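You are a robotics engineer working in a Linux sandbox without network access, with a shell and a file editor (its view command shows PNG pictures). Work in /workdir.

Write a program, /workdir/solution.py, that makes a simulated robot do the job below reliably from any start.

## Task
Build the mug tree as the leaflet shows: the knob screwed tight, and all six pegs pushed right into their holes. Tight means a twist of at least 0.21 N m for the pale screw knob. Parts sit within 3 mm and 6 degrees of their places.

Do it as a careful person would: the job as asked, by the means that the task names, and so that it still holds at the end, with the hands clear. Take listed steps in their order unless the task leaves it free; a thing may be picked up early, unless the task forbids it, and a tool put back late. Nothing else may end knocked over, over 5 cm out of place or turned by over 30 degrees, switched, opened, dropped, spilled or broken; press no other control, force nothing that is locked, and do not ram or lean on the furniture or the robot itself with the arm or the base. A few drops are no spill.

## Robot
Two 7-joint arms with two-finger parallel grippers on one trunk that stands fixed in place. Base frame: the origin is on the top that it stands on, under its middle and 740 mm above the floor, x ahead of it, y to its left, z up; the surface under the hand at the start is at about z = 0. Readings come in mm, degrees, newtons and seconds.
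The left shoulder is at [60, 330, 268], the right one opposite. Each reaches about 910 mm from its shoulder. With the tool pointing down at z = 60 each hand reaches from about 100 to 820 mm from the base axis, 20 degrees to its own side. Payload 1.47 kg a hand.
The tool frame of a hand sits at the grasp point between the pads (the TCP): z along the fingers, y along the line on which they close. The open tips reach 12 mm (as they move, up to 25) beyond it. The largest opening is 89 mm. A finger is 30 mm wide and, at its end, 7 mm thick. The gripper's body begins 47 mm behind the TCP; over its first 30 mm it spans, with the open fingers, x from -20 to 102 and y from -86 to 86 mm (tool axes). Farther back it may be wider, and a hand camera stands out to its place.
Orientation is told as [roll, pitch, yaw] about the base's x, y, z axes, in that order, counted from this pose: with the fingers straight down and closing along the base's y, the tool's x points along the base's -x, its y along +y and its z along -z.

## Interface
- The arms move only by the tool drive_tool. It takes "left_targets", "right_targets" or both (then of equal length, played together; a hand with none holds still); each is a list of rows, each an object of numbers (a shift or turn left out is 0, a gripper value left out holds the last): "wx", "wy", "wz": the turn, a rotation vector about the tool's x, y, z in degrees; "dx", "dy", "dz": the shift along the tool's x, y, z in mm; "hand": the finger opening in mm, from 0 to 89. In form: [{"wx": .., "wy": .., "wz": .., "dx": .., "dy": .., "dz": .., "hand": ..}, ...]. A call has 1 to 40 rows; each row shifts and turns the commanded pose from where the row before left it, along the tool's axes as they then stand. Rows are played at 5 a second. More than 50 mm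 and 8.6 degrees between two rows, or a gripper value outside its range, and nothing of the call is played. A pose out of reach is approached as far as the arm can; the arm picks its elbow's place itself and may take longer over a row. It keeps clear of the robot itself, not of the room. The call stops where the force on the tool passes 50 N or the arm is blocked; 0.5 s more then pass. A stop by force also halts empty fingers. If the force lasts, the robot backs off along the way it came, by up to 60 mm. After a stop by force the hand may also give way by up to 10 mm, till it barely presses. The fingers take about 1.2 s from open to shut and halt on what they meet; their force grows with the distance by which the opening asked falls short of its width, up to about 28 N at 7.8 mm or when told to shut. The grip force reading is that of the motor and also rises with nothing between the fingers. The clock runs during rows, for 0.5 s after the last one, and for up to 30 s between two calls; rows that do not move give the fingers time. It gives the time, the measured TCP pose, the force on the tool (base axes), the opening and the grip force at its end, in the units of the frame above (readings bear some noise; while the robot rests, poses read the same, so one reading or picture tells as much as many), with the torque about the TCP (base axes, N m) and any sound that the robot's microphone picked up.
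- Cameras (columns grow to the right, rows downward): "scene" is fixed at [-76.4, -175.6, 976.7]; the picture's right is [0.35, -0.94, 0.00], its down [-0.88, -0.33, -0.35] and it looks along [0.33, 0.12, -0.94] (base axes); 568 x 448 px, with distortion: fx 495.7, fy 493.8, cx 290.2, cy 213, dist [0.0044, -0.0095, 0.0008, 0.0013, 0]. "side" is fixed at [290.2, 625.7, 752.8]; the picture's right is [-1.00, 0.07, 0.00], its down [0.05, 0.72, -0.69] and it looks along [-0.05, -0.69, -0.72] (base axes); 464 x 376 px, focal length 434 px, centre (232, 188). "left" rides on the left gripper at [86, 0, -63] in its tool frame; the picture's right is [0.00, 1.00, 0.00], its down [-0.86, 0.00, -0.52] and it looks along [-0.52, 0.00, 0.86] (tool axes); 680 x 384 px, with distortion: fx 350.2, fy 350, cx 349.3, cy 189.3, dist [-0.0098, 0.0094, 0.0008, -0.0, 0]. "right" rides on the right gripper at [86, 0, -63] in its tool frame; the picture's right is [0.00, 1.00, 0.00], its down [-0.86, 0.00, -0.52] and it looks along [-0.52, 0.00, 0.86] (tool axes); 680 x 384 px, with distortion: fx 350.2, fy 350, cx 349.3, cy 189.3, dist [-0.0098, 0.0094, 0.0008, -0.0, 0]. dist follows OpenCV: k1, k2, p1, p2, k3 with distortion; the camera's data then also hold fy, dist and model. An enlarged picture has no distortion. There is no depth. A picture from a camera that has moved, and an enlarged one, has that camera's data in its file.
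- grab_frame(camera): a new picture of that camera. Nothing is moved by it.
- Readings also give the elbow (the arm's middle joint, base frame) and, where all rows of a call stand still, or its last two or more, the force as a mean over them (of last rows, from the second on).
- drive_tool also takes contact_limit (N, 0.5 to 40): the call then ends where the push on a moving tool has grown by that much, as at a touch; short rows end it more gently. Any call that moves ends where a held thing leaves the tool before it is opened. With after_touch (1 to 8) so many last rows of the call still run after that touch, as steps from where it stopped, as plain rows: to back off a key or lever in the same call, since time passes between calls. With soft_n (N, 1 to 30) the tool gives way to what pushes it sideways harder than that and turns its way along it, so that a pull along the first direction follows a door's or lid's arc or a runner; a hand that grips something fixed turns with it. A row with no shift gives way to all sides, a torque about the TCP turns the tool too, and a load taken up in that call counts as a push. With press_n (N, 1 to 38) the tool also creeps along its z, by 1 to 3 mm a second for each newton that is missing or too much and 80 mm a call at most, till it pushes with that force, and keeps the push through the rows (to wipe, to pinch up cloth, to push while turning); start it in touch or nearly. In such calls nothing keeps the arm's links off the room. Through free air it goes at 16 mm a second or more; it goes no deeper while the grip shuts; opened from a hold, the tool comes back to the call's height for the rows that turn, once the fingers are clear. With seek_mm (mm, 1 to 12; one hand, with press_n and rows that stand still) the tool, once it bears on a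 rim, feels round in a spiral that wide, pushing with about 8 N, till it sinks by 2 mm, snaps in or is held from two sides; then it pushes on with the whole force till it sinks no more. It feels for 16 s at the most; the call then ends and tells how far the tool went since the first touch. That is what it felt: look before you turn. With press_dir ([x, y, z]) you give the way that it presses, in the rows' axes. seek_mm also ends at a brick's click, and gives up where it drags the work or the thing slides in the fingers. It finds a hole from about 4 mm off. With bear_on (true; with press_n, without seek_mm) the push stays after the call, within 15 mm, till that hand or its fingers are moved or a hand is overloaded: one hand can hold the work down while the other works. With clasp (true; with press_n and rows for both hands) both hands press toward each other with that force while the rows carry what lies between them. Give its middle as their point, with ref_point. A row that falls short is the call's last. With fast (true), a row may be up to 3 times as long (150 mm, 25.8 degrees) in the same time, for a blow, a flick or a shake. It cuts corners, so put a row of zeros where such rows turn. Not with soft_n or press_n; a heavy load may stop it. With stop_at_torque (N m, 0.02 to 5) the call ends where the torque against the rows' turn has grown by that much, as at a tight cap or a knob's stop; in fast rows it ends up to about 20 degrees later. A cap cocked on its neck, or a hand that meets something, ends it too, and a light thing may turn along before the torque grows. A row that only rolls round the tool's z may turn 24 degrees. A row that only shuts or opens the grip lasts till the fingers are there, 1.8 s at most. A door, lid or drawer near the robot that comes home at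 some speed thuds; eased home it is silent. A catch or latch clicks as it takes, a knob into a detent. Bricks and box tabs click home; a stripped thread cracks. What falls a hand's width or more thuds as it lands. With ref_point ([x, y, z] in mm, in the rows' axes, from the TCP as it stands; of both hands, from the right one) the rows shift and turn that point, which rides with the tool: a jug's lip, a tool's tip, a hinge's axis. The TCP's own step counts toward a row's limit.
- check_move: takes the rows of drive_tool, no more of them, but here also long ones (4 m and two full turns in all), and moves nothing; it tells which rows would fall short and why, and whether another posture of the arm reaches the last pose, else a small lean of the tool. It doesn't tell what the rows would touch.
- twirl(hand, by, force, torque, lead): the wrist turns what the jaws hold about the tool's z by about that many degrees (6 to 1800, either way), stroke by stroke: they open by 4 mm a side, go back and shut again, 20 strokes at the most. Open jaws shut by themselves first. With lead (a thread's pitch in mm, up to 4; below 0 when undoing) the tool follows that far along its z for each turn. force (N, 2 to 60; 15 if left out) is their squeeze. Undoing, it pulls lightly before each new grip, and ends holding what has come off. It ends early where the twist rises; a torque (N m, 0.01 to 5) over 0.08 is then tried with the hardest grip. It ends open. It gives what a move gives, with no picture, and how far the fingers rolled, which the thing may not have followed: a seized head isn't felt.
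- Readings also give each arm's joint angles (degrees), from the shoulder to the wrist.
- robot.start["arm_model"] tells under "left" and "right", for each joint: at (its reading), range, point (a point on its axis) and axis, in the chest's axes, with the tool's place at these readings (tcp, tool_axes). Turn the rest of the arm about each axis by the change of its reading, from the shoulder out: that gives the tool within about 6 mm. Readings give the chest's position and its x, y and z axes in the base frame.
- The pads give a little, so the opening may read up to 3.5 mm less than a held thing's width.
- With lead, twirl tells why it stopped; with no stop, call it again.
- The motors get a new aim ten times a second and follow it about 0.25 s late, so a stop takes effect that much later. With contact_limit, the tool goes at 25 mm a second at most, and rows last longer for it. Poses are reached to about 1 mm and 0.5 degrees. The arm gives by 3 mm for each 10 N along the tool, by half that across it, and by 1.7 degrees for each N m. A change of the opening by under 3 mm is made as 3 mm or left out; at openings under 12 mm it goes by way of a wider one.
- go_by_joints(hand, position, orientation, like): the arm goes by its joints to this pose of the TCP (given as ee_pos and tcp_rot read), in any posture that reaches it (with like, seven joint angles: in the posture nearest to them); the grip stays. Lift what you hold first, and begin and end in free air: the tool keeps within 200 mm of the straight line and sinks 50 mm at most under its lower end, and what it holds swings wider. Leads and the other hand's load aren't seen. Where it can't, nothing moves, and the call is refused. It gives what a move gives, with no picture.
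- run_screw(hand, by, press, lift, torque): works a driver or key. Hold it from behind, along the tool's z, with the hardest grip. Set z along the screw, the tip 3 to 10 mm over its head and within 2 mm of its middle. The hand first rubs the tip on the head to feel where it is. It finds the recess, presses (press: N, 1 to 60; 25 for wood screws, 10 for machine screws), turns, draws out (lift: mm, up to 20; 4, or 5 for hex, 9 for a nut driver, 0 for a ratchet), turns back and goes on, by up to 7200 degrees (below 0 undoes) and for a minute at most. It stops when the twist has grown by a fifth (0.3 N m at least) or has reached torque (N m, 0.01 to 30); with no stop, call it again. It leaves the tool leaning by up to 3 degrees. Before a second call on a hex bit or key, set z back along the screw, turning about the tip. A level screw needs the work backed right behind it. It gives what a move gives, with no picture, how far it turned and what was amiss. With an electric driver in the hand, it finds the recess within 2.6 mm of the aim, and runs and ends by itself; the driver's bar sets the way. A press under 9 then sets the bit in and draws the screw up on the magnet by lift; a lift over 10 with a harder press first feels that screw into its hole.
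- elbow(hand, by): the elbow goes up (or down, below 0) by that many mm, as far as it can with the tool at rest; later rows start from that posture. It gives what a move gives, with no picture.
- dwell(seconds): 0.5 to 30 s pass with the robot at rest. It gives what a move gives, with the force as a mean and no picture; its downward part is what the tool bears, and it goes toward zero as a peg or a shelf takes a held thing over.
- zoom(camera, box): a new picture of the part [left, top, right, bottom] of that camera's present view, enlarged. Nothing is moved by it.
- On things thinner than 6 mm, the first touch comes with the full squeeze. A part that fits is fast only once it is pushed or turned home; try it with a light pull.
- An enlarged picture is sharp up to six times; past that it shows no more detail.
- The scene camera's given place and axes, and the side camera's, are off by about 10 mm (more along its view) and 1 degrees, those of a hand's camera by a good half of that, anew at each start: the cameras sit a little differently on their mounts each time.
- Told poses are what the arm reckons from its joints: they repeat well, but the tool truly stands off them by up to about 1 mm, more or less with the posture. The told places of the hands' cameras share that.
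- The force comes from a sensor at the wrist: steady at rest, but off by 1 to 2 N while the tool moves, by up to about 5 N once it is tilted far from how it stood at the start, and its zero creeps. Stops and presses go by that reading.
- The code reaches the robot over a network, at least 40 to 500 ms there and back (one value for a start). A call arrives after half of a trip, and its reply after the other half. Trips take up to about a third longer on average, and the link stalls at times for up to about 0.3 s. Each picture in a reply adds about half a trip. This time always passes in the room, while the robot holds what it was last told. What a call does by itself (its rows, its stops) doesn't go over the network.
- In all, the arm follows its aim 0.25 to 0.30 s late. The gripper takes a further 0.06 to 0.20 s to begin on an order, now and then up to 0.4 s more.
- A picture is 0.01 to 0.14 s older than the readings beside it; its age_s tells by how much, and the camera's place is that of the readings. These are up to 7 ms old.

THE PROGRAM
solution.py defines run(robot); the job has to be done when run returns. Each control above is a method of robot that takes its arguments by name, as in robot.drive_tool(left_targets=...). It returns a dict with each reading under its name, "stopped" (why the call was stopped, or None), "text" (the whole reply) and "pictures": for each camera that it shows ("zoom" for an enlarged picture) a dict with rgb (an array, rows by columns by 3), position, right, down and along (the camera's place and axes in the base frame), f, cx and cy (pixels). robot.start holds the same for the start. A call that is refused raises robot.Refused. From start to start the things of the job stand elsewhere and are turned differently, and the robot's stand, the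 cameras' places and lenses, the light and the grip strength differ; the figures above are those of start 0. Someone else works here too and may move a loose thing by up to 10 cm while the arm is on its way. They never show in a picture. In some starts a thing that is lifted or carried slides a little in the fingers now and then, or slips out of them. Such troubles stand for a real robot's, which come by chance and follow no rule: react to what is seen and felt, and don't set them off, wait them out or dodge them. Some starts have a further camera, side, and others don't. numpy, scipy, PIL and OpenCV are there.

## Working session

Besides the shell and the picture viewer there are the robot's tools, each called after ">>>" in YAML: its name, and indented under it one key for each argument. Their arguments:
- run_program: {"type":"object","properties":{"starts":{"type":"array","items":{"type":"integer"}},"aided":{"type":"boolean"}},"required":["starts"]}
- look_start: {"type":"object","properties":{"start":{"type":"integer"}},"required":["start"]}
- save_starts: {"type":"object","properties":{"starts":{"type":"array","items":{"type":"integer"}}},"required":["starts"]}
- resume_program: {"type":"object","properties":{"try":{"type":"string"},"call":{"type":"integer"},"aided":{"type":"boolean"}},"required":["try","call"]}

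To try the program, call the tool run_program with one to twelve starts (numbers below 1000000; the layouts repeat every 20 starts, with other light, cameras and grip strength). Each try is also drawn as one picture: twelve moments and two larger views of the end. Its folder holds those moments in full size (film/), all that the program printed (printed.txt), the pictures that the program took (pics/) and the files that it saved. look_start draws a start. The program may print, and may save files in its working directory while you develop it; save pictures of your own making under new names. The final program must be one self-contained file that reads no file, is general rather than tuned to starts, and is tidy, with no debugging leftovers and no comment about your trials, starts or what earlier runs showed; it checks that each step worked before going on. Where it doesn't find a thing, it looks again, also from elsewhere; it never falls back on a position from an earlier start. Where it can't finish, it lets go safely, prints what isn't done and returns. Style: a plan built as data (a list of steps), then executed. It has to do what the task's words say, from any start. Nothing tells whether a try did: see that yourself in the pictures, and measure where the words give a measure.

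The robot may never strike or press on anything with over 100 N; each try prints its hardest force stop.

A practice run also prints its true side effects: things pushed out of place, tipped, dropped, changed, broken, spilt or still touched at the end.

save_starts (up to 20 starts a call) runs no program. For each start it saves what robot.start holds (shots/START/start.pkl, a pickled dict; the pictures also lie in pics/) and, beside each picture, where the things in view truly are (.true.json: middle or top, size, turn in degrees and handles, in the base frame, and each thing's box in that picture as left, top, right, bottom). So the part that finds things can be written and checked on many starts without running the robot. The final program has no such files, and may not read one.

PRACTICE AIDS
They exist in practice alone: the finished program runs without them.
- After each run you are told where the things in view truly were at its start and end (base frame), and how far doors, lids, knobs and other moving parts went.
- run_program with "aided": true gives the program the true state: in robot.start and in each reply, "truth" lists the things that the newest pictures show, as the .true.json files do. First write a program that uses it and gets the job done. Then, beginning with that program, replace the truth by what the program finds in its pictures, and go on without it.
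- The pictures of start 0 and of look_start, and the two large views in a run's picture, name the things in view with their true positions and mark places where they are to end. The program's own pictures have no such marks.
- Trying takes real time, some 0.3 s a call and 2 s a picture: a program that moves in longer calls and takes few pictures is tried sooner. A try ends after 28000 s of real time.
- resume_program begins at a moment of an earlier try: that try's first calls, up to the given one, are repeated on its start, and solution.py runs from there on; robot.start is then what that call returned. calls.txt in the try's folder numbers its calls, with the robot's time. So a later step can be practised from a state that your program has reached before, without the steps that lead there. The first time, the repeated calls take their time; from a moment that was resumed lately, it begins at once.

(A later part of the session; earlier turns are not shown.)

```bash
cd /workdir; cat src/20_vision.py
```

```text
# ---------------------------------------------------------------- shapes

def perpendicular(points, tangents, outward, eye):
    """Normals of the planes through the eye and these pieces of edge, pointing outward."""
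    normals = unit(np.cross(tangents, points - eye))
    return normals * np.where(np.sum(normals * outward, -1) < 0, -1, 1)[:, None]


@dataclass
class Edges:
    """Points on edges, with the normals of the planes in which the eye sees them."""
    points: np.ndarray
    normals: np.ndarray

    def __add__(self, other):
        return Edges(np.r_[self.points, other.points], np.r_[self.normals, other.normals])

    def __getitem__(self, which):
        return Edges(self.points[which], self.normals[which])

    def moved(self, T):
        return Edges(apply(T, self.points), self.normals @ T[:3, :3].T)


class Turned:
    """A part turned on a lathe. Its frame is at the middle of its underside, z along its axis."""

    def __init__(self, name, colour, profile, bore=0.0, holes=False):
        self.name, self.colour, self.bore, self.holes = name, colour, bore, holes
        self.profile = np.array(profile, float)
        self.radius, self.height = self.profile.max(0)
        self.middle = UP * self.height / 2

    def rings(self, count=24):
        around = heading(np.linspace(0, 360, count, endpoint=False))
        return self.profile[:, None, :1] * around + self.profile[:, None, 1:] * UP

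    def outline(self, eye):
        """Where the line of sight grazes the part, seen from a point in its frame."""
        closed = np.r_[[[0, self.profile[0, 1]]], self.profile, [[0, self.profile[-1, 1]]]]
        steps = np.diff(closed, axis=0)
        faces = unit(steps[:, ::-1] * [1, -1])
        distance, towards = max(norm(eye[:2]), 1e-6), bearing(eye)
        level = np.sum(faces * (closed[:-1] - [0, eye[2]]), 1)
        spacing = max(1.5, self.radius / 14)
        points, tangents, outward = [], [], []
        for start, step, (out, up), offset in zip(closed, steps, faces, level):
            if abs(offset) < abs(out) * distance:
                count = int(norm(step) / spacing + 0.7)
                r, z = (start + (np.arange(count)[:, None] + 0.5) / max(count, 1) * step).T
                for side in (-1, 1):
                    way = heading(towards + side * np.degrees(np.arccos(offset / (out * distance))))
                    points.append(r[:, None] * way + z[:, None] * UP)
                    tangents.append(np.tile(step[0] * way + step[1] * UP, (count, 1)))
                    outward.append(np.tile(out * way + up * UP, (count, 1)))
        for k, (r, z) in enumerate(self.profile):
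            if steps[k, 0] * steps[k + 1, 1] > steps[k, 1] * steps[k + 1, 0]:
                angles = np.linspace(0, 360, int(2 * np.pi * r / spacing) + 1, endpoint=False)
                facing = faces[k:k + 2, :1] * distance * np.cos(np.radians(angles - towards)) - level[k:k + 2, None]
                ways = heading(angles[facing[0] * facing[1] < 0])
                out, up = faces[k] + faces[k + 1]
                points.append(r * ways + z * UP)
                tangents.append(np.cross(UP, ways))
                outward.append(out * ways + up * UP)
        points, tangents, outward = map(np.concatenate, (points, tangents, outward))
        return Edges(points, perpendicular(points, tangents, outward, eye))

    def marks(self, eye, bore=True, holes=True):
        """The rims of the bore and of the peg holes that face the eye."""
        around = heading(np.arange(0, 360, 15.0))
        rims = []
        if bore and self.bore and abs(unit(eye - self.middle)[2]) > 0.5:
            rims.append(self.bore * around + UP * self.height * (eye[2] > 0))
        for angle in HOLE_BEARINGS if holes and self.holes else ():
            mouth, axis = hole(angle)
            if unit(eye - mouth) @ heading(angle) > 0.25:
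                rims.append(hole_rim(angle, around))
        edges = Edges(np.empty((0, 3)), np.empty((0, 3)))
        for rim in rims:
            edges += Edges(rim, perpendicular(rim, np.roll(rim, 1, 0) - np.roll(rim, -1, 0), rim - rim.mean(0), eye))
        return edges

    def balls(self):
        """Balls that cover the part."""
        radius = min(self.radius, self.height / 2)
        heights = np.linspace(0.8 * radius, self.height - 0.8 * radius, int(self.height / radius / 1.5) + 1)
        return np.array([(0, 0, z, self.radius + 1) for z in heights])

    def tiers(self):
        """Cylinders (radius, bottom, top) that cover the part: one for its wide end, one for what is slender."""
        r, z = self.profile.T
        last = min(np.flatnonzero(r > self.radius / 2)[-1] + 1, len(r) - 1)
        return [(self.radius, z[0], z[last])] + [(r[last:].max(), z[last], self.height)] * int(z[last] < self.height - 5)


def hole(angle):
    """The mouth of a hub's peg hole and its axis, pointing out."""
    return heading(angle) * HUB.radius + UP * HOLE_HEIGHT, heading(angle, HOLE_RISE)


def hole_rim(angle, around):
    """Points where the hole meets the hub's wall, or nearer to or farther from its axis as `around` is scaled."""
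    side, up = around[:, :1] * HOLE_RADIUS, around[:, 1:2] * HOLE_RADIUS
    out = np.sqrt(HUB.radius ** 2 - side ** 2)
    rise = np.radians(HOLE_RISE)
    z = HOLE_HEIGHT + up / np.cos(rise) + (out - HUB.radius) * np.tan(rise)
    return out * heading(angle) + side * heading(angle + 90) + z * UP


HOLE_BEARINGS, HOLE_HEIGHT, HOLE_RISE, HOLE_RADIUS = (0.0, 120.0, 240.0), 30.5, 40.0, 5.1
HUB = Turned("hub", "pale", [(21.4, 0), (28.1, 2.9), (28.9, 5.1), (29, 41), (27.9, 44.2), (24.1, 48.9), (20.6, 50)],
             4.6, True)
SPACER = Turned("spacer", "red", [(16.8, 0), (18.4, 2.1), (17.9, 5.6), (13.9, 9.4), (17.7, 20.3), (17.7, 31.8),
                                  (13.9, 42.8), (17.9, 46.4), (18.4, 49.9), (16.8, 52)], 4.6)
COLLAR = Turned("collar", "red", [(13.6, 0), (18.3, 6.7), (18.4, 13.1), (13.9, 20)], 4.6)
KNOB = Turned("knob", "pale", [(11.8, 0), (13.4, 1.6), (12.9, 4.8), (8.2, 10.8), (12.4, 15.8), (15.7, 21), (15.8, 30.2),
                               (15, 33.1), (7.3, 42.7), (2.7, 47.4), (0.4, 48)])
PEG = Turned("peg", "dark", [(3.4, 0), (4.87, 1.8), (4.87, 30), (7, 31.4), (7.2, 34.4), (5.8, 37.4), (6.9, 51.1),
                             (5.15, 80.5), (8.2, 86.3), (8.1, 90.8), (0.4, 95)])
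DISC = Turned("foot", "red", [(80, 0), (80, 11), (72, 18)])
FOOT = Turned("foot", "red", [(80, 0), (80, 11), (72, 18), (58, 21), (32, 24), (22, 30), (14.5, 40), (23.5, 58),
                              (21.5, 73), (14, 85), (20.5, 94), (20, 98)])
ROD = Turned("rod", "steel", [(4, 98), (4, 279.8), (2.8, 281)])
MALLET_HEAD = Turned("mallet", "brown", [(33, 0), (37, 12), (35, 70), (28, 88)])
MALLET = Turned("mallet", "brown", [(45, 0), (45, 100), (22, 110), (22, 245)])


# ---------------------------------------------------------------- pictures

TONES = np.float32([[1, -1, 0], [0, 1, -1], [1 / 3, 1 / 3, 1 / 3]]).T
TONE_WEIGHTS = np.float32([3.0, 3.0, 1.0])


def soft_step(value, width):
    return 0.5 + 0.5 * np.tanh(value / width / 2)


def finger_blocks(opening):
    """The corners of boxes that cover the fingers and their links, in the tool frame."""
    half, tip = opening / 2, fingertip_reach(opening)
    boxes = [((-15, 15), (half, half + 7.3), (tip - 46, tip)), ((-8, 8), (half, half + 14.5), (tip - 60, tip - 17)),
             ((-20, 20), (half + 4, half + 40), (tip - 62, tip - 38))]
    return [np.array(list(itertools.product(*box))) * [1, side, 1] for box in boxes for side in (-1, 1)]


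def told_frame(picture):
    u, _, v = np.linalg.svd(np.c_[picture["right"], picture["down"], picture["along"]])
    return pose(picture["position"], u @ v)


class View:
    """A picture without its distortion, as tones: log red/green, log green/blue and log brightness."""

    def __init__(self, picture, frame, table=0.0, tool=None, opening=None, in_way=np.empty((0, 4))):
        self.frame, self.table, self.tool, self.opening, self.in_way = frame, table, tool, opening, in_way
        self.focal = np.array([picture["f"], picture.get("fy", picture["f"])])
        self.centre = np.array([picture["cx"], picture["cy"]])
        rgb = np.ascontiguousarray(picture["rgb"])
        if "dist" in picture:
            lens = np.r_[np.c_[np.diag(self.focal), self.centre], [[0, 0, 1]]]
            rgb = cv2.undistort(rgb, lens, np.array(picture["dist"]))
        self.light = cv2.GaussianBlur(rgb.astype(np.float32), (0, 0), 0.7) + 6
        self.tones = np.log(self.light) @ TONES
        self.size = np.array(rgb.shape[1::-1])

    @property
    def eye(self):
        return self.frame[:3, 3]

    def in_tool_frame(self):
        view = copy.copy(self)
        view.frame, view.tool = inverse(self.tool) @ self.frame, np.eye(4)
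        view.in_way = np.c_[apply(inverse(self.tool), self.in_way[:, :3]), self.in_way[:, 3]]
        return view

    def depth(self, points):
        return (points - self.eye) @ self.frame[:3, 2]

    def project(self, points):
        local = (np.asarray(points) - self.eye) @ self.frame[:3, :3]
        return local[..., :2] / np.maximum(local[..., 2:], 1.0) * self.focal + self.centre

    def on_plane(self, pixels, z=0.0):
        rays = np.concatenate([(pixels - self.centre) / self.focal, np.ones(pixels.shape[:-1] + (1,))], -1)
        rays = rays @ self.frame[:3, :3].T
        return self.eye + rays * (z - self.eye[2]) / np.minimum(rays[..., 2:], -1e-6)

    def sample(self, image, pixels):
        """An image's values at any array of pixels; zero outside it."""
        flat = np.clip(pixels.reshape(-1, 2), -9, 9000).astype(np.float32)
        grid = np.resize(flat, (len(flat) // 256 + 1, 256, 2))
        values = cv2.remap(image, grid, None, cv2.INTER_LINEAR)
        return values.reshape((-1,) + image.shape[2:])[:len(flat)].reshape(pixels.shape[:-1] + image.shape[2:])

    def shows(self, points):
        return (self.sample(self.clear, self.project(points)) > 0.9) & (self.depth(points) > 20)

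    def paint(self, mask, points, value=1.0):
        """Marks what the convex hull of these points covers."""
        if (self.depth(points) > 3).all():
            corners = cv2.convexHull(np.clip(self.project(points), -9000, 9000).astype(np.float32))
            cv2.fillConvexPoly(mask, np.round(corners * 8).astype(np.int32), value, shift=3)

    def silhouette(self, shape, frame):
        mask = np.zeros(self.size[::-1], np.float32)
        rings = apply(frame, shape.rings())
        for lower, upper in zip(rings, rings[1:]):
            self.paint(mask, np.r_[lower, upper])
        return mask

    @cached_property
    def clear(self):
        """Where the picture shows the room and not the hand's own fingers or the balls that are in its way."""
        hidden = np.ones(self.size[::-1], np.float32)
        hidden[3:-3, 3:-3] = 0
        for block in finger_blocks(self.opening) if self.tool is not None else ():
            self.paint(hidden, apply(self.tool, block))
        for ball in self.in_way[self.depth(self.in_way[:, :3]) > self.in_way[:, 3]]:
            centre, size = self.project(ball[:3]), 1.1 * ball[3] * self.focal[0] / self.depth(ball[:3])
            cv2.circle(hidden, np.clip(centre, -9000, 9000).astype(int).tolist(), int(size), 1.0, -1)
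        return 1 - cv2.dilate(hidden, np.ones((int(self.focal[0] / 120) * 2 + 1,) * 2))

    @cached_property
    def colours(self):
        """How much each pixel looks like each material."""
        red, yellow, bright = np.moveaxis(self.tones - np.float32(self.table), -1, 0)
        small = cv2.resize(np.clip(bright * 60 + 128, 0, 255).astype(np.uint8), None, fx=0.25, fy=0.25)
        around = (cv2.resize(cv2.medianBlur(small, 31), self.size).astype(np.float32) - 128) / 60
        reddish = soft_step(red - 0.07 - 0.35 * np.maximum(yellow, 0.1), 0.02)
        return {"red": reddish,
                "pale": soft_step(yellow + 0.05 * np.clip(bright, -1, 1) - 0.115, 0.02) * (1 - reddish),
                "dark": soft_step(np.maximum(around, -0.4) - bright - 0.27, 0.05) * soft_step(red + 0.06, 0.02),
                "brown": soft_step(yellow - 0.11, 0.02) * soft_step(0.25 - red, 0.03) * soft_step(-bright, 0.08),
                "paper": soft_step(-red - yellow - 0.12, 0.025) * soft_step(bright, 0.08)}

    def normals(self, edges):
        return unit((edges.normals @ self.frame[:3, :3])[:, :2] / self.focal)

    def contrast(self, edges, offsets):
        """How sharply the tones change at these distances (mm) outward of each edge point."""
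        scale = self.focal[0] / self.depth(edges.points)[:, None, None]
        normals = self.normals(edges)[:, None]
        pixels = self.project(edges.points)[:, None] + normals * offsets[:, None] * scale
        step = np.maximum(1.0, 0.6 * (offsets[1] - offsets[0]) * scale) * normals
        along = np.clip(0.5 * scale, 0.7, 3.0) * normals[..., ::-1] * [1, -1]
        outer, inner = (sum(self.sample(self.light, pixels + k * along + side) for k in (-1, 0, 1)) for side in (step, -step))
        level = cv2.blur(outer + inner, (15, 1)) / 2 + 1e-3
        inside = ((pixels > 3) & (pixels < self.size - 4)).all(-1)
        return norm((outer - inner) / level @ TONES * TONE_WEIGHTS) * inside

    def find_edges(self, edges, reach):
        """The pixel of the sharpest edge within reach (mm) of each point, and how clear it is (0 to 1)."""
        scale = self.focal[0] / self.depth(edges.points)
        reach = max(reach, 2.0 / np.median(scale))
        offsets = np.linspace(-reach, reach, 25)
        contrast = self.contrast(edges, offsets)
        peaks = (contrast[:, 1:-1] >= contrast[:, :-2]) & (contrast[:, 1:-1] >= contrast[:, 2:])
        best = 1 + np.argmax(contrast[:, 1:-1] * peaks * (1 - 0.6 * (offsets[1:-1] / reach) ** 2), 1)
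        rows = np.arange(len(best))
        before, peak, after = (contrast[rows, best + k] for k in (-1, 0, 1))
        fraction = np.clip((after - before) / (2 * (2 * peak - before - after) + 1e-6), -0.5, 0.5)
        distance = (offsets[best] + fraction * (offsets[1] - offsets[0])) * scale
        pixels = self.project(edges.points) + self.normals(edges) * distance[:, None]
        return pixels, np.clip((peak - 0.04) / 0.14, 0, 1) * peaks[rows, best - 1]


# ---------------------------------------------------------------- measuring things

@dataclass(eq=False)
class Thing:
    """A part and its frame."""
    shape: Turned
    frame: np.ndarray

    @property
    def place(self):
        return self.frame[:3, 3]

    @property
    def axis(self):
        return self.frame[:3, 2]

    @property
    def upright(self):
        return abs(self.axis[2]) > 0.9

    @property
    def upside_down(self):
        return self.axis[2] < -0.9

    @property
    def middle(self):
        return apply(self.frame, self.shape.middle)

    @property
    def yaw(self):
        return bearing(self.frame[:3, 0])

    def moved(self, T):
        return Thing(self.shape, T @ self.frame)

    def facing_camera(self):
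        """The same load in a frame that has its x on the camera's side."""
        return Thing(self.shape, self.frame @ upright(0, bearing(CAMERA_PLACE @ self.frame[:3, :3])))

    def balls(self):
        balls = self.shape.balls()
        return np.c_[apply(self.frame, balls[:, :3]), balls[:, 3]]

    def cylinders(self):
        return [(*self.place[:2], radius, *sorted(self.place[2] + self.axis[2] * np.array(ends)))
                for radius, *ends in self.shape.tiers()]


def visible_edges(view, things, hiding=(), bore=True, holes=True):
    """The edges of these things that no finger and no other thing hides."""
    everything = [*things, *hiding]
    masks = [view.silhouette(thing.shape, thing.frame) for thing in everything]
    found = Edges(np.empty((0, 3)), np.empty((0, 3)))
    for thing, own in zip(things, masks):
        eye = apply(inverse(thing.frame), view.eye)
        outline = thing.shape.outline(eye).moved(thing.frame)
        margin = np.maximum(1.5, 0.4 * view.focal[0] / np.maximum(view.depth(outline.points), 10))[:, None]
        edges = outline[view.sample(own, view.project(outline.points) + margin * view.normals(outline)) < 0.5]
        edges += thing.shape.marks(eye, bore, holes).moved(thing.frame)
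        pixels = view.project(edges.points)
        shown = (view.sample(view.clear, pixels) > 0.9) & (view.depth(edges.points) > 20)
        for other, mask in zip(everything, masks):
            if other is not thing:
                covered = view.sample(cv2.dilate(mask, np.ones((5, 5))), pixels) > 0.1
                shown &= ~(covered & in_front(other, edges.points, view.eye))
        found += edges[shown]
    return found


def in_front(thing, points, eye):
    """Whether the thing, where it covers these points in a picture, is the nearer."""
    start, ends = apply(inverse(thing.frame), eye), apply(inverse(thing.frame), points)
    samples = ends[:, None] + unit(start - ends)[:, None] * np.arange(0.0, 320.0, 3.0)[:, None]
    r, z = thing.shape.profile.T
    inside = norm(samples[..., :2]) < np.interp(samples[..., 2], z, r, left=-9, right=-9) + 1.5
    return inside.any(1)


@dataclass
class Fit:
    """A motion that brings things to where pictures show them, and the share of their edges that then agree."""
    motion: np.ndarray
    agreement: float
    count: int


def fit(views, things, spread, about=None, hiding=(), reach=4.0, **marks):
    """Moves things as one body till their edges meet those in the pictures.

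    `spread` tells how far they may be off: shifts along and turns round the axes of the frame `about`.
    """
    def edges_after(motion):
        moved = [thing.moved(motion) for thing in things]
        pairs = [(view, visible_edges(view, moved, hiding, **marks)) for view in views]
        return [(view, edges) for view, edges in pairs if len(edges.points)]

    about = pose(things[0].middle) if about is None else about
    shift = best_shift(edges_after(np.eye(4)), about[:3, :3], np.array(spread[:3], float), reach)
    return align(edges_after, about, np.array(spread, float), shift, (min(reach, 3.0), 2.0, 1.2, 0.8))


def align(edges_after, about, spread, shift, windows):
    """Seeks each edge within a narrowing window, and each time solves for the motion that meets them best."""
    state, free = np.r_[shift, 0, 0, 0], np.flatnonzero(spread)

    def motion(values):
        return about @ pose(values[:3], rotation(values[3:])) @ inverse(about)

    agreement, count = 0.0, 0
    for window in windows:
        seen = [(view, apply(inverse(motion(state)), edges.points), view.normals(edges), *view.find_edges(edges, window))
                for view, edges in edges_after(motion(state))]
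        if not seen:
            break
        clearness = np.concatenate([item[4] for item in seen])
        pixel = np.concatenate([view.depth(apply(motion(state), points)) / view.focal[0] for view, points, *_ in seen])

        def misses(values):
            return pixel * np.concatenate([np.sum((view.project(apply(motion(values), points)) - pixels) * normals, 1)
                                           for view, points, normals, pixels, _ in seen])

        noise = 0.08 + 0.35 * pixel
        J = np.array([misses(state + 0.01 * np.eye(6)[k]) - misses(state) for k in free]).T / 0.01
        for _ in range(6):
            miss = misses(state)
            weight = 0.25 * clearness / (1 + (miss / (noise + window / 8)) ** 2) ** 2 / noise ** 2
            state[free] -= np.linalg.solve(J.T @ (weight[:, None] * J) + np.diag(spread[free] ** -2.0),
                                           J.T @ (weight * miss) + state[free] / spread[free] ** 2)
        agreement = float(np.mean((np.abs(misses(state)) < 0.3 + pixel) * np.minimum(2 * clearness, 1)))
        count = len(pixel)
    return Fit(motion(state), agreement, count)


def best_shift(seen, axes, spread, reach):
    """The shift, up to reach, that lays the most edge points on edges."""
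    steps = np.linspace(-reach, reach, 2 * int(min(reach / 0.7, 12)) + 1)
    grid = np.array(list(itertools.product(*[steps[np.abs(steps) <= 3 * s + 1e-6] for s in spread])))
    votes = -0.5 * np.sum((grid / np.maximum(spread, 1e-6)) ** 2, 1)
    offsets = np.linspace(-1.8 * reach, 1.8 * reach, 2 * len(steps) + 9)
    for view, edges in seen:
        edges = edges[::len(edges.points) // 120 + 1]
        strength = np.minimum(view.contrast(edges, offsets) / 0.3, 1)
        index = np.round((grid @ axes.T @ edges.normals.T - offsets[0]) / (offsets[1] - offsets[0])).astype(int)
        votes += strength[np.arange(len(strength)), np.clip(index, 0, len(offsets) - 1)].sum(1)
    return grid[np.argmax(votes)]


def guess_held(view, load, spread, reach, doubt, about=None):
    """A load fitted to a view, and its rating: how well the view agrees, less the doubt in such a change."""
    found = fit([view], [load], spread, about, reach=reach, holes=False)
    return load.moved(found.motion), found.agreement * min(found.count / 30, 1) - doubt


def measure_held(view, load):
    """A part in the fingers, all in the tool frame, and its rating. It may have slid far, or swivelled."""
    outward = load.axis * np.sign(load.axis[2])
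    rated = [guess_held(view, load, (1.5, 0.3, 1.5, 0.2, 0.2, 0.2), 3, 0)]
    rated += [guess_held(view, load.moved(pose(slide * outward)), (4, 0.3, 4, 0.2, 0.2, 0.2), 9, 0.04)
              for slide in (0, 10, 20, 30, 40)]
    slid = max(rated, key=lambda pair: pair[1])[0]
    if load.shape is PEG:
        own_axes = pose(load.middle, load.facing_camera().frame[:3, :3])
        rated = [guess_held(view, load, (0.35, 0.3, slide, 0.2, 0.5, 0.2), 2 * slide + 1, 0.003 * slide, own_axes)
                 for slide in (1, 6)]
        rated += swivelled_pegs(view, load) + swivelled_pegs(view, slid)
    else:
        rated.append(guess_held(view, slid, (4, 0.3, 4, 0.2, 6, 0.2), 6, 0.14))
    return max(rated, key=lambda pair: pair[1])


def swivelled_pegs(view, peg):
    """Rated guesses at a peg that may have swivelled between the fingertips as its end was pushed aside."""
    pivot = peg.place + peg.axis * ((UP * (fingertip_reach(view.opening) - 2) - peg.place) @ peg.axis)
    starts = [(swivel, 1.0) for swivel in (0, -4, 4, -8, 8, -13, 13, -19, 19)] + [(0, 3.5), (-7, 3.5), (7, 3.5)]
    return [guess_held(view, peg.moved(turned(rotation([0, swivel, 0]), pivot)), (0.8 * slide, 0.3, 1.5 * slide, 0.2, 2, 0.2),
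                       4 * slide, 0.05 + 0.003 * abs(swivel) + 0.02 * slide, pose(pivot)) for swivel, slide in starts]


def finger_edges(opening, eye):
    """The outline of the fingers in the tool frame."""
    pieces = [((15.3, 6.9, -4), (15.3, 6.9, -14), (0, 1, 0), 8), ((15.3, 3.3, -0.8), (15.3, 5.5, -0.8), (0, 0, 1), 4),
              ((7.4, 13.8, -23), (7.4, 13.8, -33), (0, 1, 0), 8)]
    if opening > 45:
        pieces += [((9, 0, 0.2), (-9, 0, 0.2), (0, -1, 1), 10), ((-14.8, 0, -7), (-14.8, 0, -34), (-1, -1, 0), 16)]
    corner = np.array([0, opening / 2, fingertip_reach(opening)])
    rows = np.array([(point + corner, np.subtract(end, start), outward) for start, end, outward, count in pieces
                     for point in np.linspace(start, end, count)])
    points, tangents, outward = np.concatenate([rows, rows * [1, -1, 1]]).transpose(1, 0, 2)
    return Edges(points, perpendicular(points, tangents, outward, eye))


def camera_mount(views):
    """A hand camera's true frame in the tool frame, from where it sees the fingers at several openings."""
    views = [view.in_tool_frame() for view in views]
    told = views[0].frame
    sideways = np.arange(-21, 21.1, 1.2)
    shifts = np.array(list(itertools.product(sideways, sideways, np.arange(-35, 35.1, 2.5))))
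    votes = 0
    for view in views:
        edges = finger_edges(view.opening, view.eye)[::2]
        pixels, step = view.project(edges.points + (shifts @ CAMERA_AXES.T)[:, None]), 3 * view.normals(edges)
        bright = np.ascontiguousarray(view.tones[..., 2])
        votes += np.clip(view.sample(bright, pixels + step) - view.sample(bright, pixels - step), -0.5, 0.5).sum(1)

    def edges_after(motion):
        return [(view, finger_edges(view.opening, apply(inverse(motion), view.eye)).moved(motion)) for view in views]

    found = align(edges_after, told, np.array([6, 6, 12, 0.5, 0.5, 0.5]), shifts[np.argmax(votes)], (2, 1.2, 0.8, 0.6))
    return inverse(found.motion) @ told, found.agreement
```

```bash
cd /workdir; cat src/25_find.py src/30_room.py
```

```text
# ---------------------------------------------------------------- finding things

WORK_AREA = ((-90.0, -620.0), (720.0, 600.0))
BLOCK_TOP, SOCKET_FLOOR, SOCKET_PITCH = 28.0, 8.0, 48.0
LEAFLET_WIDTH, LEAFLET_HEIGHT, LEAFLET_RUN, LEAFLET_DEPTH = 420.0, 265.0, 134.0, 193.0
LEAFLET_FACE = np.array([(run, side * LEAFLET_WIDTH / 2, z) for side in (-1, 1)
                         for run, z in ((0, 0), (LEAFLET_RUN, LEAFLET_HEIGHT))])


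def grid(low, high, step):
    return np.array(list(itertools.product(*[np.arange(a, b + 1e-6, step) for a, b in zip(low, high)], [0.0])))


def table_tones(views):
    """The usual tones of the table in front of the robot, if these views of one camera show enough of it."""
    places = grid((120, -340), (460, 400), 10)
    tones = np.concatenate([view.sample(view.tones, view.project(places))[view.shows(places)] for view in views])
    return np.median(tones, 0) if len(tones) > 100 else None


def likeness(view, shape, R, places, floor=0.0):
    """How well a picture shows the shape, turned by R, at each place (0 to 1), and how much of it is in sight.

    What is less than `floor` up the shape's axis is taken as hidden.
    """
    profile = shape.profile[shape.profile[:, 1] >= floor]
    middle = places + R @ shape.middle
    sight = unit(middle - view.eye)
    side = unit(np.cross(sight, R[:, 2]))
    ways = heading(np.arange(0, 360, 22.5))
    ways = ways[:, :1] * side[:, None] + ways[:, 1:2] * np.cross(sight, side)[:, None]
    local = ways @ R
    r, z = np.moveaxis(profile[np.argmax(np.stack([norm(local[..., :2]), local[..., 2]], -1) @ profile.T, -1)], -1, 0)
    rim = (r[..., None] * unit(local * [1, 1, 0]) + z[..., None] * UP) @ R.T + places[:, None]
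    heights = np.tile(np.linspace(profile[0, 1], shape.height, 6)[1:-1], 2)
    flanks = side[:, None] * np.repeat([1, -1], 4)[:, None]
    spine = places[:, None] + heights[:, None] * R[:, 2]
    rim = np.concatenate([rim, spine + flanks * np.interp(heights, *profile.T[::-1])[:, None]], 1)
    core = np.concatenate([0.5 * (rim[:, :16] + middle[:, None]), spine], 1)
    step = np.concatenate([ways, flanks], 1) * max(3.0, shape.radius / 14)
    inner, outer, core = view.project(rim - step), view.project(rim + step), view.project(core)
    weight = np.ones(rim.shape[:2])
    weight[:, 16:] = np.clip(shape.height * norm(np.cross(sight, R[:, 2])) / shape.radius / 2 - 0.7, 0, 2)[:, None]
    shown = view.sample(view.clear, inner) * view.sample(view.clear, outer) * weight
    own = view.colours[shape.colour]
    score = view.sample(own, inner) * (0.4 + 0.6 * view.sample(own, core)) * (1 - view.sample(own, outer))
    return (score * shown).sum(1) / (shown.sum(1) + 1e-6), shown.sum(1) / weight.sum(1)


def standing(shape):
    """The frame of the shape as it stands over the origin; pegs stand in the sockets of their block."""
    return pose(UP * SOCKET_FLOOR * (shape is PEG))


def lying(shape, yaw):
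    """The frame of the shape as it lies with its middle over the origin and its x up."""
    R = np.c_[UP, heading(yaw - 90), heading(yaw)]
    return pose_with(shape.middle, UP * (7.8 if shape is PEG else shape.radius), R)


def restings(thing):
    """The thing in all the ways in which it might rest at its place."""
    shape = thing.shape
    frames = [standing(shape)] + [lying(shape, yaw) for yaw in range(0, 360, 15)]
    frames += [turned(rotation([180, 0, 0]), shape.middle)] if shape is HUB else []
    return [Thing(shape, shifted(frame, thing.middle * [1, 1, 0])) for frame in frames]


def evidence(views, shape, frame, places):
    """How well all the pictures agree that the shape rests like this at each place."""
    floor = BLOCK_TOP - SOCKET_FLOOR if shape is PEG and frame[2, 2] > 0.9 else 0.0
    scores, shown = np.array([likeness(view, shape, frame[:3, :3], places + frame[:3, 3], floor)
                              for view in views]).transpose(1, 0, 2)
    weights = np.clip(2 * shown - 0.6, 0, 1)
    return (scores * weights).sum(0) / (weights.sum(0) + 0.12), weights.sum(0)


def presence(view, thing):
    """How much of the thing's own colour a view shows on its axis."""
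    spine = apply(thing.frame, UP * np.linspace(0.3, 0.9, 7)[:, None] * thing.shape.height)
    spine = spine[view.shows(spine)]
    return view.sample(view.colours[thing.shape.colour], view.project(spine)).mean() if len(spine) else 0.0


def candidates(views, shape, frames, places, most):
    """The places and ways of resting at which the shape shows best, as pairs of score and thing."""
    middles = places + apply(frames[0], shape.middle)
    hits = sum(view.sample(view.colours[shape.colour] * view.clear, view.project(middles)) for view in views)
    places = places[hits > 0.4 * np.maximum(sum(view.shows(middles) for view in views), 1)]
    if not len(places):
        return []
    scores = np.array([evidence(views, shape, frame, places)[0] for frame in frames])
    best, found = scores.max(0), []
    while len(found) < most and best.max() > 0.2:
        k = np.argmax(best)
        found.append((best[k], Thing(shape, shifted(frames[np.argmax(scores[:, k])], places[k]))))
        best[norm(places - places[k]) < max(1.5 * shape.radius, 22)] = 0
    return found


def settle(views, thing, reach=4.0, hiding=()):
    """The thing where its edges show it to rest, and how well they agree."""
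    spread = (reach, reach, 0, 0, 0, 0) if thing.upright else (reach, reach, 0, 0, 0, 8)
    found = fit(views, [thing], spread, hiding=[*hiding, *socket(thing)], reach=reach, holes=False)
    return thing.moved(found.motion), found.agreement


def socket(thing):
    """The wood that hides the lower end of a peg that stands in its block."""
    stands = thing.shape is PEG and thing.upright
    return [Thing(Turned("block", "pale", [(12, 0), (12, BLOCK_TOP - SOCKET_FLOOR)]), thing.frame)] if stands else []


def find_parts(views, wanted, places, may_lie):
    """As many of each shape as are wanted and can be seen, each blot of colour taken for one thing only."""
    rated = []
    for shape, count in wanted.items():
        ways = [[standing(shape)]]
        if shape in may_lie:
            ways.append([lying(shape, yaw) for yaw in range(0, 360, 10 if shape is PEG else 20)])
        for frames in ways:
            for score, thing in candidates(views, shape, frames, places, count + 2):
                thing, agreement = settle(views, thing)
                rated.append((0.6 * score + 0.4 * agreement, thing))
    in_block = [thing for _, thing in rated if socket(thing)]
    for k, (score, thing) in enumerate(rated):
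        if thing in in_block:
            neighbours = sum(abs(norm(thing.place - other.place) - SOCKET_PITCH) < 4 for other in in_block)
            rated[k] = score + 0.1 * min(neighbours, 2), thing
    found = []
    for score, thing in sorted(rated, key=lambda pair: -pair[0]):
        alone = all(norm((thing.middle - other.middle)[:2]) > thing.shape.radius + other.shape.radius for other in found)
        if score > 0.42 and alone and sum(other.shape is thing.shape for other in found) < wanted[thing.shape]:
            found.append(thing)
    return found


def find_foot(views):
    rated = []
    for score, disc in candidates(views, DISC, [np.eye(4)], grid(*WORK_AREA, 7), 3):
        foot, agreement = settle(views, Thing(FOOT, disc.frame), 7.0)
        rated.append((score + agreement, foot))
    score, foot = max(rated, key=lambda pair: pair[0], default=(0, None))
    return foot if score > 0.7 else None


def find_mallet(views, places):
    rated = candidates(views, MALLET_HEAD, [np.eye(4)], places, 1)
    return [Thing(MALLET, head.frame) for score, head in rated if score > 0.35]


def find_leaflet(views):
    """The frame of the leaflet's stand: at the middle of its front edge, x pointing away from the reader."""
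    slope = unit([LEAFLET_RUN, 0, LEAFLET_HEIGHT])
    half = np.array([LEAFLET_WIDTH, np.hypot(LEAFLET_RUN, LEAFLET_HEIGHT)]) / 2
    border = np.array([point for s in np.linspace(-0.85, 0.85, 5) for end in (-1, 1) for point in ((s, end), (end, s))])
    papers = [cv2.morphologyEx(view.colours["paper"], cv2.MORPH_CLOSE, np.ones((9, 9))) for view in views]
    trials = [(yaw, grid((300, -200), (850, 750), 25)) for yaw in range(-75, 76, 7)]
    for margin in (25.0, 9.0):
        rated = []
        for yaw, places in trials:
            flat = [border * half + np.where(np.abs(border) == 1, border, 0) * way * margin for way in (-1, 1)]
            inner, outer = ((points[:, :1] * [0, 1, 0] + (points[:, 1:] + half[1]) * slope) @ rotation(UP * yaw).T
                            + places[:, None] for points in flat)
            votes = 0
            for view, paper in zip(views, papers):
                a, b = view.project(inner), view.project(outer)
                votes += (view.sample(view.clear, a) * view.sample(view.clear, b)
                          * (view.sample(paper, a) * (1 - view.sample(paper, b)) - 0.3)).sum(1)
            rated.append((votes.max(), yaw, places[np.argmax(votes)]))
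        votes, yaw, place = max(rated, key=lambda item: item[0])
        trials = [(yaw + turn, grid(place[:2] - 35, place[:2] + 35, 5)) for turn in range(-10, 11, 2)]
    return pose(place, rotation(UP * yaw)) if votes > 4 else None


def find_wall(views):
    """The brick wall behind the table, as the level unit vector toward it and its distance; or None."""
    points, votes = [], []
    for view in views:
        pixels = grid((4, 4), view.size - 5, 5)[:, :2]
        floor = view.on_plane(pixels)
        vote = np.minimum(view.sample(cv2.blur(view.colours["red"], (17, 17)), pixels), 0.7) - 0.35
        points.append(floor)
        votes.append(vote * view.sample(view.clear, pixels) * (norm(floor - view.eye) < 3000))
    points, votes = np.concatenate(points), np.concatenate(votes)
    rated = []
    for way in heading(np.arange(-90, 91, 2.0)):
        beyond = np.cumsum(np.histogram(np.minimum(points @ way, 1499), 240, (300, 1500), weights=votes)[0][::-1])[::-1]
        rated.append((beyond.max(), way, 300 + 5.0 * np.argmax(beyond)))
    votes, way, distance = max(rated, key=lambda item: item[0])
    return (way, distance) if votes > 12 else None


def hole_yaw(views, hub, doubt=60.0):
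    """The hub turned so that its holes lie on the dark spots that the pictures show, and how dark those are."""
    turns = np.arange(-60, 60, 1.5)
    angles = (turns[:, None] + HOLE_BEARINGS).ravel()
    around = heading(np.arange(0, 360, 45.0))
    inner, outer = (apply(hub.frame, [hole_rim(angle, around * scale) for angle in angles]) for scale in (0.5, 1.6))
    votes = 0
    for view in views:
        bright = np.ascontiguousarray(view.tones[..., 2])
        a, b = view.project(inner), view.project(outer)
        facing = np.sum(unit(view.eye - inner.mean(1)) * (heading(angles) @ hub.frame[:3, :3].T), 1)
        darker = np.clip(view.sample(bright, b) - view.sample(bright, a), -0.5, 0.7) * view.sample(view.clear, b)
        votes += ((np.median(darker, 1) + darker.mean(1)) / 2 * np.clip(5 * facing - 0.5, 0, 1)).reshape(-1, 3).sum(1)
    smooth = sum(np.roll(votes, k) for k in range(-3, 4))
    best = np.argmax(np.where(np.abs(turns) <= doubt, smooth, -np.inf))
    return Thing(HUB, hub.frame @ upright(0, turns[best])), votes[best]


def measure_holes(view, hub, doubt=60.0, hiding=()):
    """The hub, whose place is known, turned exactly as the rims of its holes show; None if no hole shows."""
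    hub, darkness = hole_yaw([view], hub, doubt)
    if darkness < 0.18:
        return None
    trials = [Thing(HUB, hub.frame @ upright(0, turn)) for turn in (-4, 0, 4)]
    fits = [(fit([view], [trial], (0.5, 0.5, 0.5, 0, 0, 2), trial.frame, hiding, 1.5), trial) for trial in trials]
    found, trial = max(fits, key=lambda pair: pair[0].agreement)
    return trial.moved(found.motion)


# ---------------------------------------------------------------- routes

TRUNK = [(0, 0, 54, 0, 115), (45, 0, 42, 70, 115), (-75, 0, 45, 70, 115), (-25, 0, 40, 100, 250),
         (-65, 0, 42, 250, 400), (-110, 0, 45, 400, 560), (-150, 0, 45, 560, 720)]
CRUISE_HEIGHTS = (0.0, 210.0, 330.0, 410.0)
NEEDED_GAP, AMPLE_GAP = 4.0, 28.0
SAG = 25.0  # how far a load may slide down unnoticed on its way


@dataclass
class Obstacles:
    """Upright cylinders (x, y, radius, bottom, top), balls, the leaflet's frame and the wall."""
    cylinders: list = field(default_factory=list)
    balls: list = field(default_factory=list)
    leaflet: np.ndarray = None
    wall: tuple = None

    def gap(self, balls):
        """How far each of these balls is from the nearest obstacle."""
        x, y, z, radius = np.moveaxis(balls.astype(np.float32), -1, 0)
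        gap = z + np.float32(NEEDED_GAP - 1)
        gap = np.where(gap - radius > NEEDED_GAP + 6, 3 * gap - 2 * (radius + NEEDED_GAP + 6), gap)
        for cx, cy, r, bottom, top in np.float32(self.cylinders):
            out, over = np.hypot(x - cx, y - cy) - r, np.maximum(z - top, bottom - z)
            gap = np.minimum(gap, np.hypot(np.maximum(out, 0), np.maximum(over, 0))
                             + np.minimum(np.maximum(out, over), 0))
        for cx, cy, cz, r in np.float32(self.balls):
            gap = np.minimum(gap, np.sqrt((x - cx) ** 2 + (y - cy) ** 2 + (z - cz) ** 2) - r)
        if self.leaflet is not None:
            depth, side, _ = np.moveaxis(apply(inverse(self.leaflet), balls[..., :3]), -1, 0)
            face = unit([-LEAFLET_HEIGHT, LEAFLET_RUN]) @ [depth.ravel(), z.ravel()]
            stand = np.max([face.reshape(z.shape), z - LEAFLET_HEIGHT, np.abs(side) - LEAFLET_WIDTH / 2], 0)
            gap = np.minimum(gap, stand - 4)
            if self.wall is None:  # then the wall may be right behind the leaflet
                gap = np.minimum(gap, LEAFLET_DEPTH + 10 - depth)
        if self.wall is not None:
            gap = np.minimum(gap, self.wall[1] - 15 - balls[..., :3] @ self.wall[0])
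        return gap - radius


def arc(start, goal, centre, long_way, count):
    """Poses that swing about the shoulder from start to goal, the tool turning one way round or the other."""
    s = np.arange(1, count + 1) / count
    a, b = start[:3, 3] - centre, goal[:3, 3] - centre
    radius = norm(a[:2]) + s * (norm(b[:2]) - norm(a[:2]))
    path = np.tile(np.eye(4), (count, 1, 1))
    path[:, :3, 3] = centre + radius[:, None] * heading(bearing(a) + s * wrap(bearing(b) - bearing(a)))
    path[:, 2, 3] = start[2, 3] + s * (goal[2, 3] - start[2, 3])
    quaternion = Rotation.from_matrix(goal[:3, :3] @ start[:3, :3].T).as_quat()
    twist = wrap(2 * np.degrees(np.arctan2(quaternion[2], quaternion[3])))
    rest = rotation_vector(rotation(-UP * twist) @ goal[:3, :3] @ start[:3, :3].T)
    twist -= 360 * np.sign(twist) * long_way
    path[:, :3, :3] = rotation(s[:, None] * UP * twist) @ rotation(s[:, None] * rest) @ start[:3, :3]
    return path


@dataclass
class Choices:
    """Manoeuvres (poses joined by straight moves) of which any one will do, and the things they may come close to."""
    manoeuvres: list
    close_to: list = ()
    costs: list = None


@dataclass
class Route:
    """A way to the first pose of a manoeuvre, the room along it, and the posture in which the manoeuvre ends."""
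    choice: int
    path: np.ndarray
    gaps: np.ndarray
    work: np.ndarray
    joints: np.ndarray
    cost: float


class Planner:
    """Tries manoeuvres in thought, for reach and for room."""

    def __init__(self, arm, bench, opening=None, load=None, start=None):
        self.arm, self.linkage, self.bench = arm, arm.linkage, bench
        self.start, self.joints = start or (arm.aim, arm.joints)
        self.bare = hand_balls(arm.opening if opening is None else opening)
        self.loaded = self.bare
        if load:
            self.loaded = np.r_[self.bare, load.balls(), load.moved(pose(-SAG * self.start[2, :3])).balls()]

    def gaps(self, balls, paths, postures, obstacles):
        """The room that is left to the arm and to these balls of its hand, at each pose of each path."""
        hand = np.einsum("nkij,sj->nksi", paths[..., :3, :3], balls[:, :3]) + paths[..., None, :3, 3]
        hand = np.concatenate([hand, np.broadcast_to(balls[:, 3:], hand.shape[:-1] + (1,))], -1)
        links = self.linkage.balls(postures.reshape(-1, 7)).reshape(paths.shape[:2] + (9, 4))
        gap = obstacles.gap(np.concatenate([hand, links[:, :, :6]], 2)).min(-1)
        base = Obstacles([(*self.linkage.shoulder[:2], 58.0, 0.0, 200.0)]).gap(hand).min(-1)
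        apart = norm(hand[:, :, :6, None, :3] - links[:, :, None, 6:, :3])
        own = (apart - hand[:, :, :6, None, 3] - links[:, :, None, 6:, 3]).min((-1, -2))
        return np.minimum(np.minimum(gap, base), own + 8)

    def routes(self, choices, away=()):
        """Routes that work, the best first; if need be, as if some things were `away`."""
        obstacles, near = (self.bench.obstacles(self.arm, [*away, *more]) for more in ((), choices.close_to))
        ways, works, picks = [], [], []
        for choice, poses in enumerate(choices.manoeuvres):
            work = np.concatenate([poses[0][None]] + [line(a, b, 6) for a, b in zip(poses, poses[1:])])
            floor = -1.0
            for height in CRUISE_HEIGHTS:
                over = [shifted(T, UP * max(0.0, height - T[2, 3])) for T in (self.start, poses[0])]
                if over[0][2, 3] + over[1][2, 3] < floor + 30:
                    continue
                floor = over[0][2, 3] + over[1][2, 3]
                for long_way in (False, True):
                    swing_round = arc(over[0], over[1], self.linkage.shoulder, long_way, 22)
                    if lengths(over[0], swing_round)[1].sum() < 325:
                        ways.append(np.concatenate([line(self.start, over[0], 6), swing_round,
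                                                    line(over[1], poses[0], 7)]))
                        works.append(work)
                        picks.append(choice)
        if not ways:
            return []
        ways, works = np.array(ways), np.array(works)
        count = ways.shape[1]
        postures, short = self.linkage.follow(self.joints, np.concatenate([ways, works], 1))
        slack = self.linkage.slack(postures)
        jerk = np.abs(np.diff(postures, axis=1)).max((1, 2))
        least_slack = min(2.0, self.linkage.slack(self.joints) - 0.5)
        good = np.flatnonzero((short.max(1) < 2.5) & (slack[:, :count].min(1) > least_slack)
                              & (slack[:, count:].min(1) > 4) & (jerk < 32))
        if not len(good):
            return []
        on_way = self.gaps(self.loaded, ways[good], postures[good, :count], obstacles)
        at_work = self.gaps(self.bare, works[good], postures[good, count:], near).min(1)
        here = self.gaps(self.loaded, self.start[None, None], self.joints[None, None], obstacles)[0, 0]
        found = []
        for k, gaps, work_gap in zip(good, on_way, at_work):
            shifts, turns = lengths(self.start, ways[k])
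            run = np.cumsum(shifts + 2 * turns)
            wanted = np.minimum(min(here - 2, NEEDED_GAP) + run / 8, NEEDED_GAP + (run[-1] - run) / 8).clip(None, 20)
            if work_gap < NEEDED_GAP or (gaps < np.minimum(wanted, (wanted + NEEDED_GAP) / 2)).any():
                continue
            cost = np.maximum(shifts / ROW_SHIFT, turns / ROW_TURN).sum() / 5
            cost += 0.4 * max(0, AMPLE_GAP - work_gap) + 2 * max(0, (wanted - gaps).max())
            cost += 0.15 * max(0, 30 - slack[k, count:].min()) + 0.1 * max(0, jerk[k] - 15)
            cost += 0.03 * max(0, abs(postures[k, -1, 2]) - 45)
            cost += 0.3 * max(0, 40 - np.hypot(postures[k, 6:, 1], np.abs(postures[k, 6:, 2]) - 90).min())  # shoulder lock
            cost += 0 if choices.costs is None else choices.costs[picks[k]]
            found.append(Route(picks[k], ways[k], gaps, works[k], postures[k, -1], float(cost)))
        return sorted(found, key=lambda route: route.cost)
```

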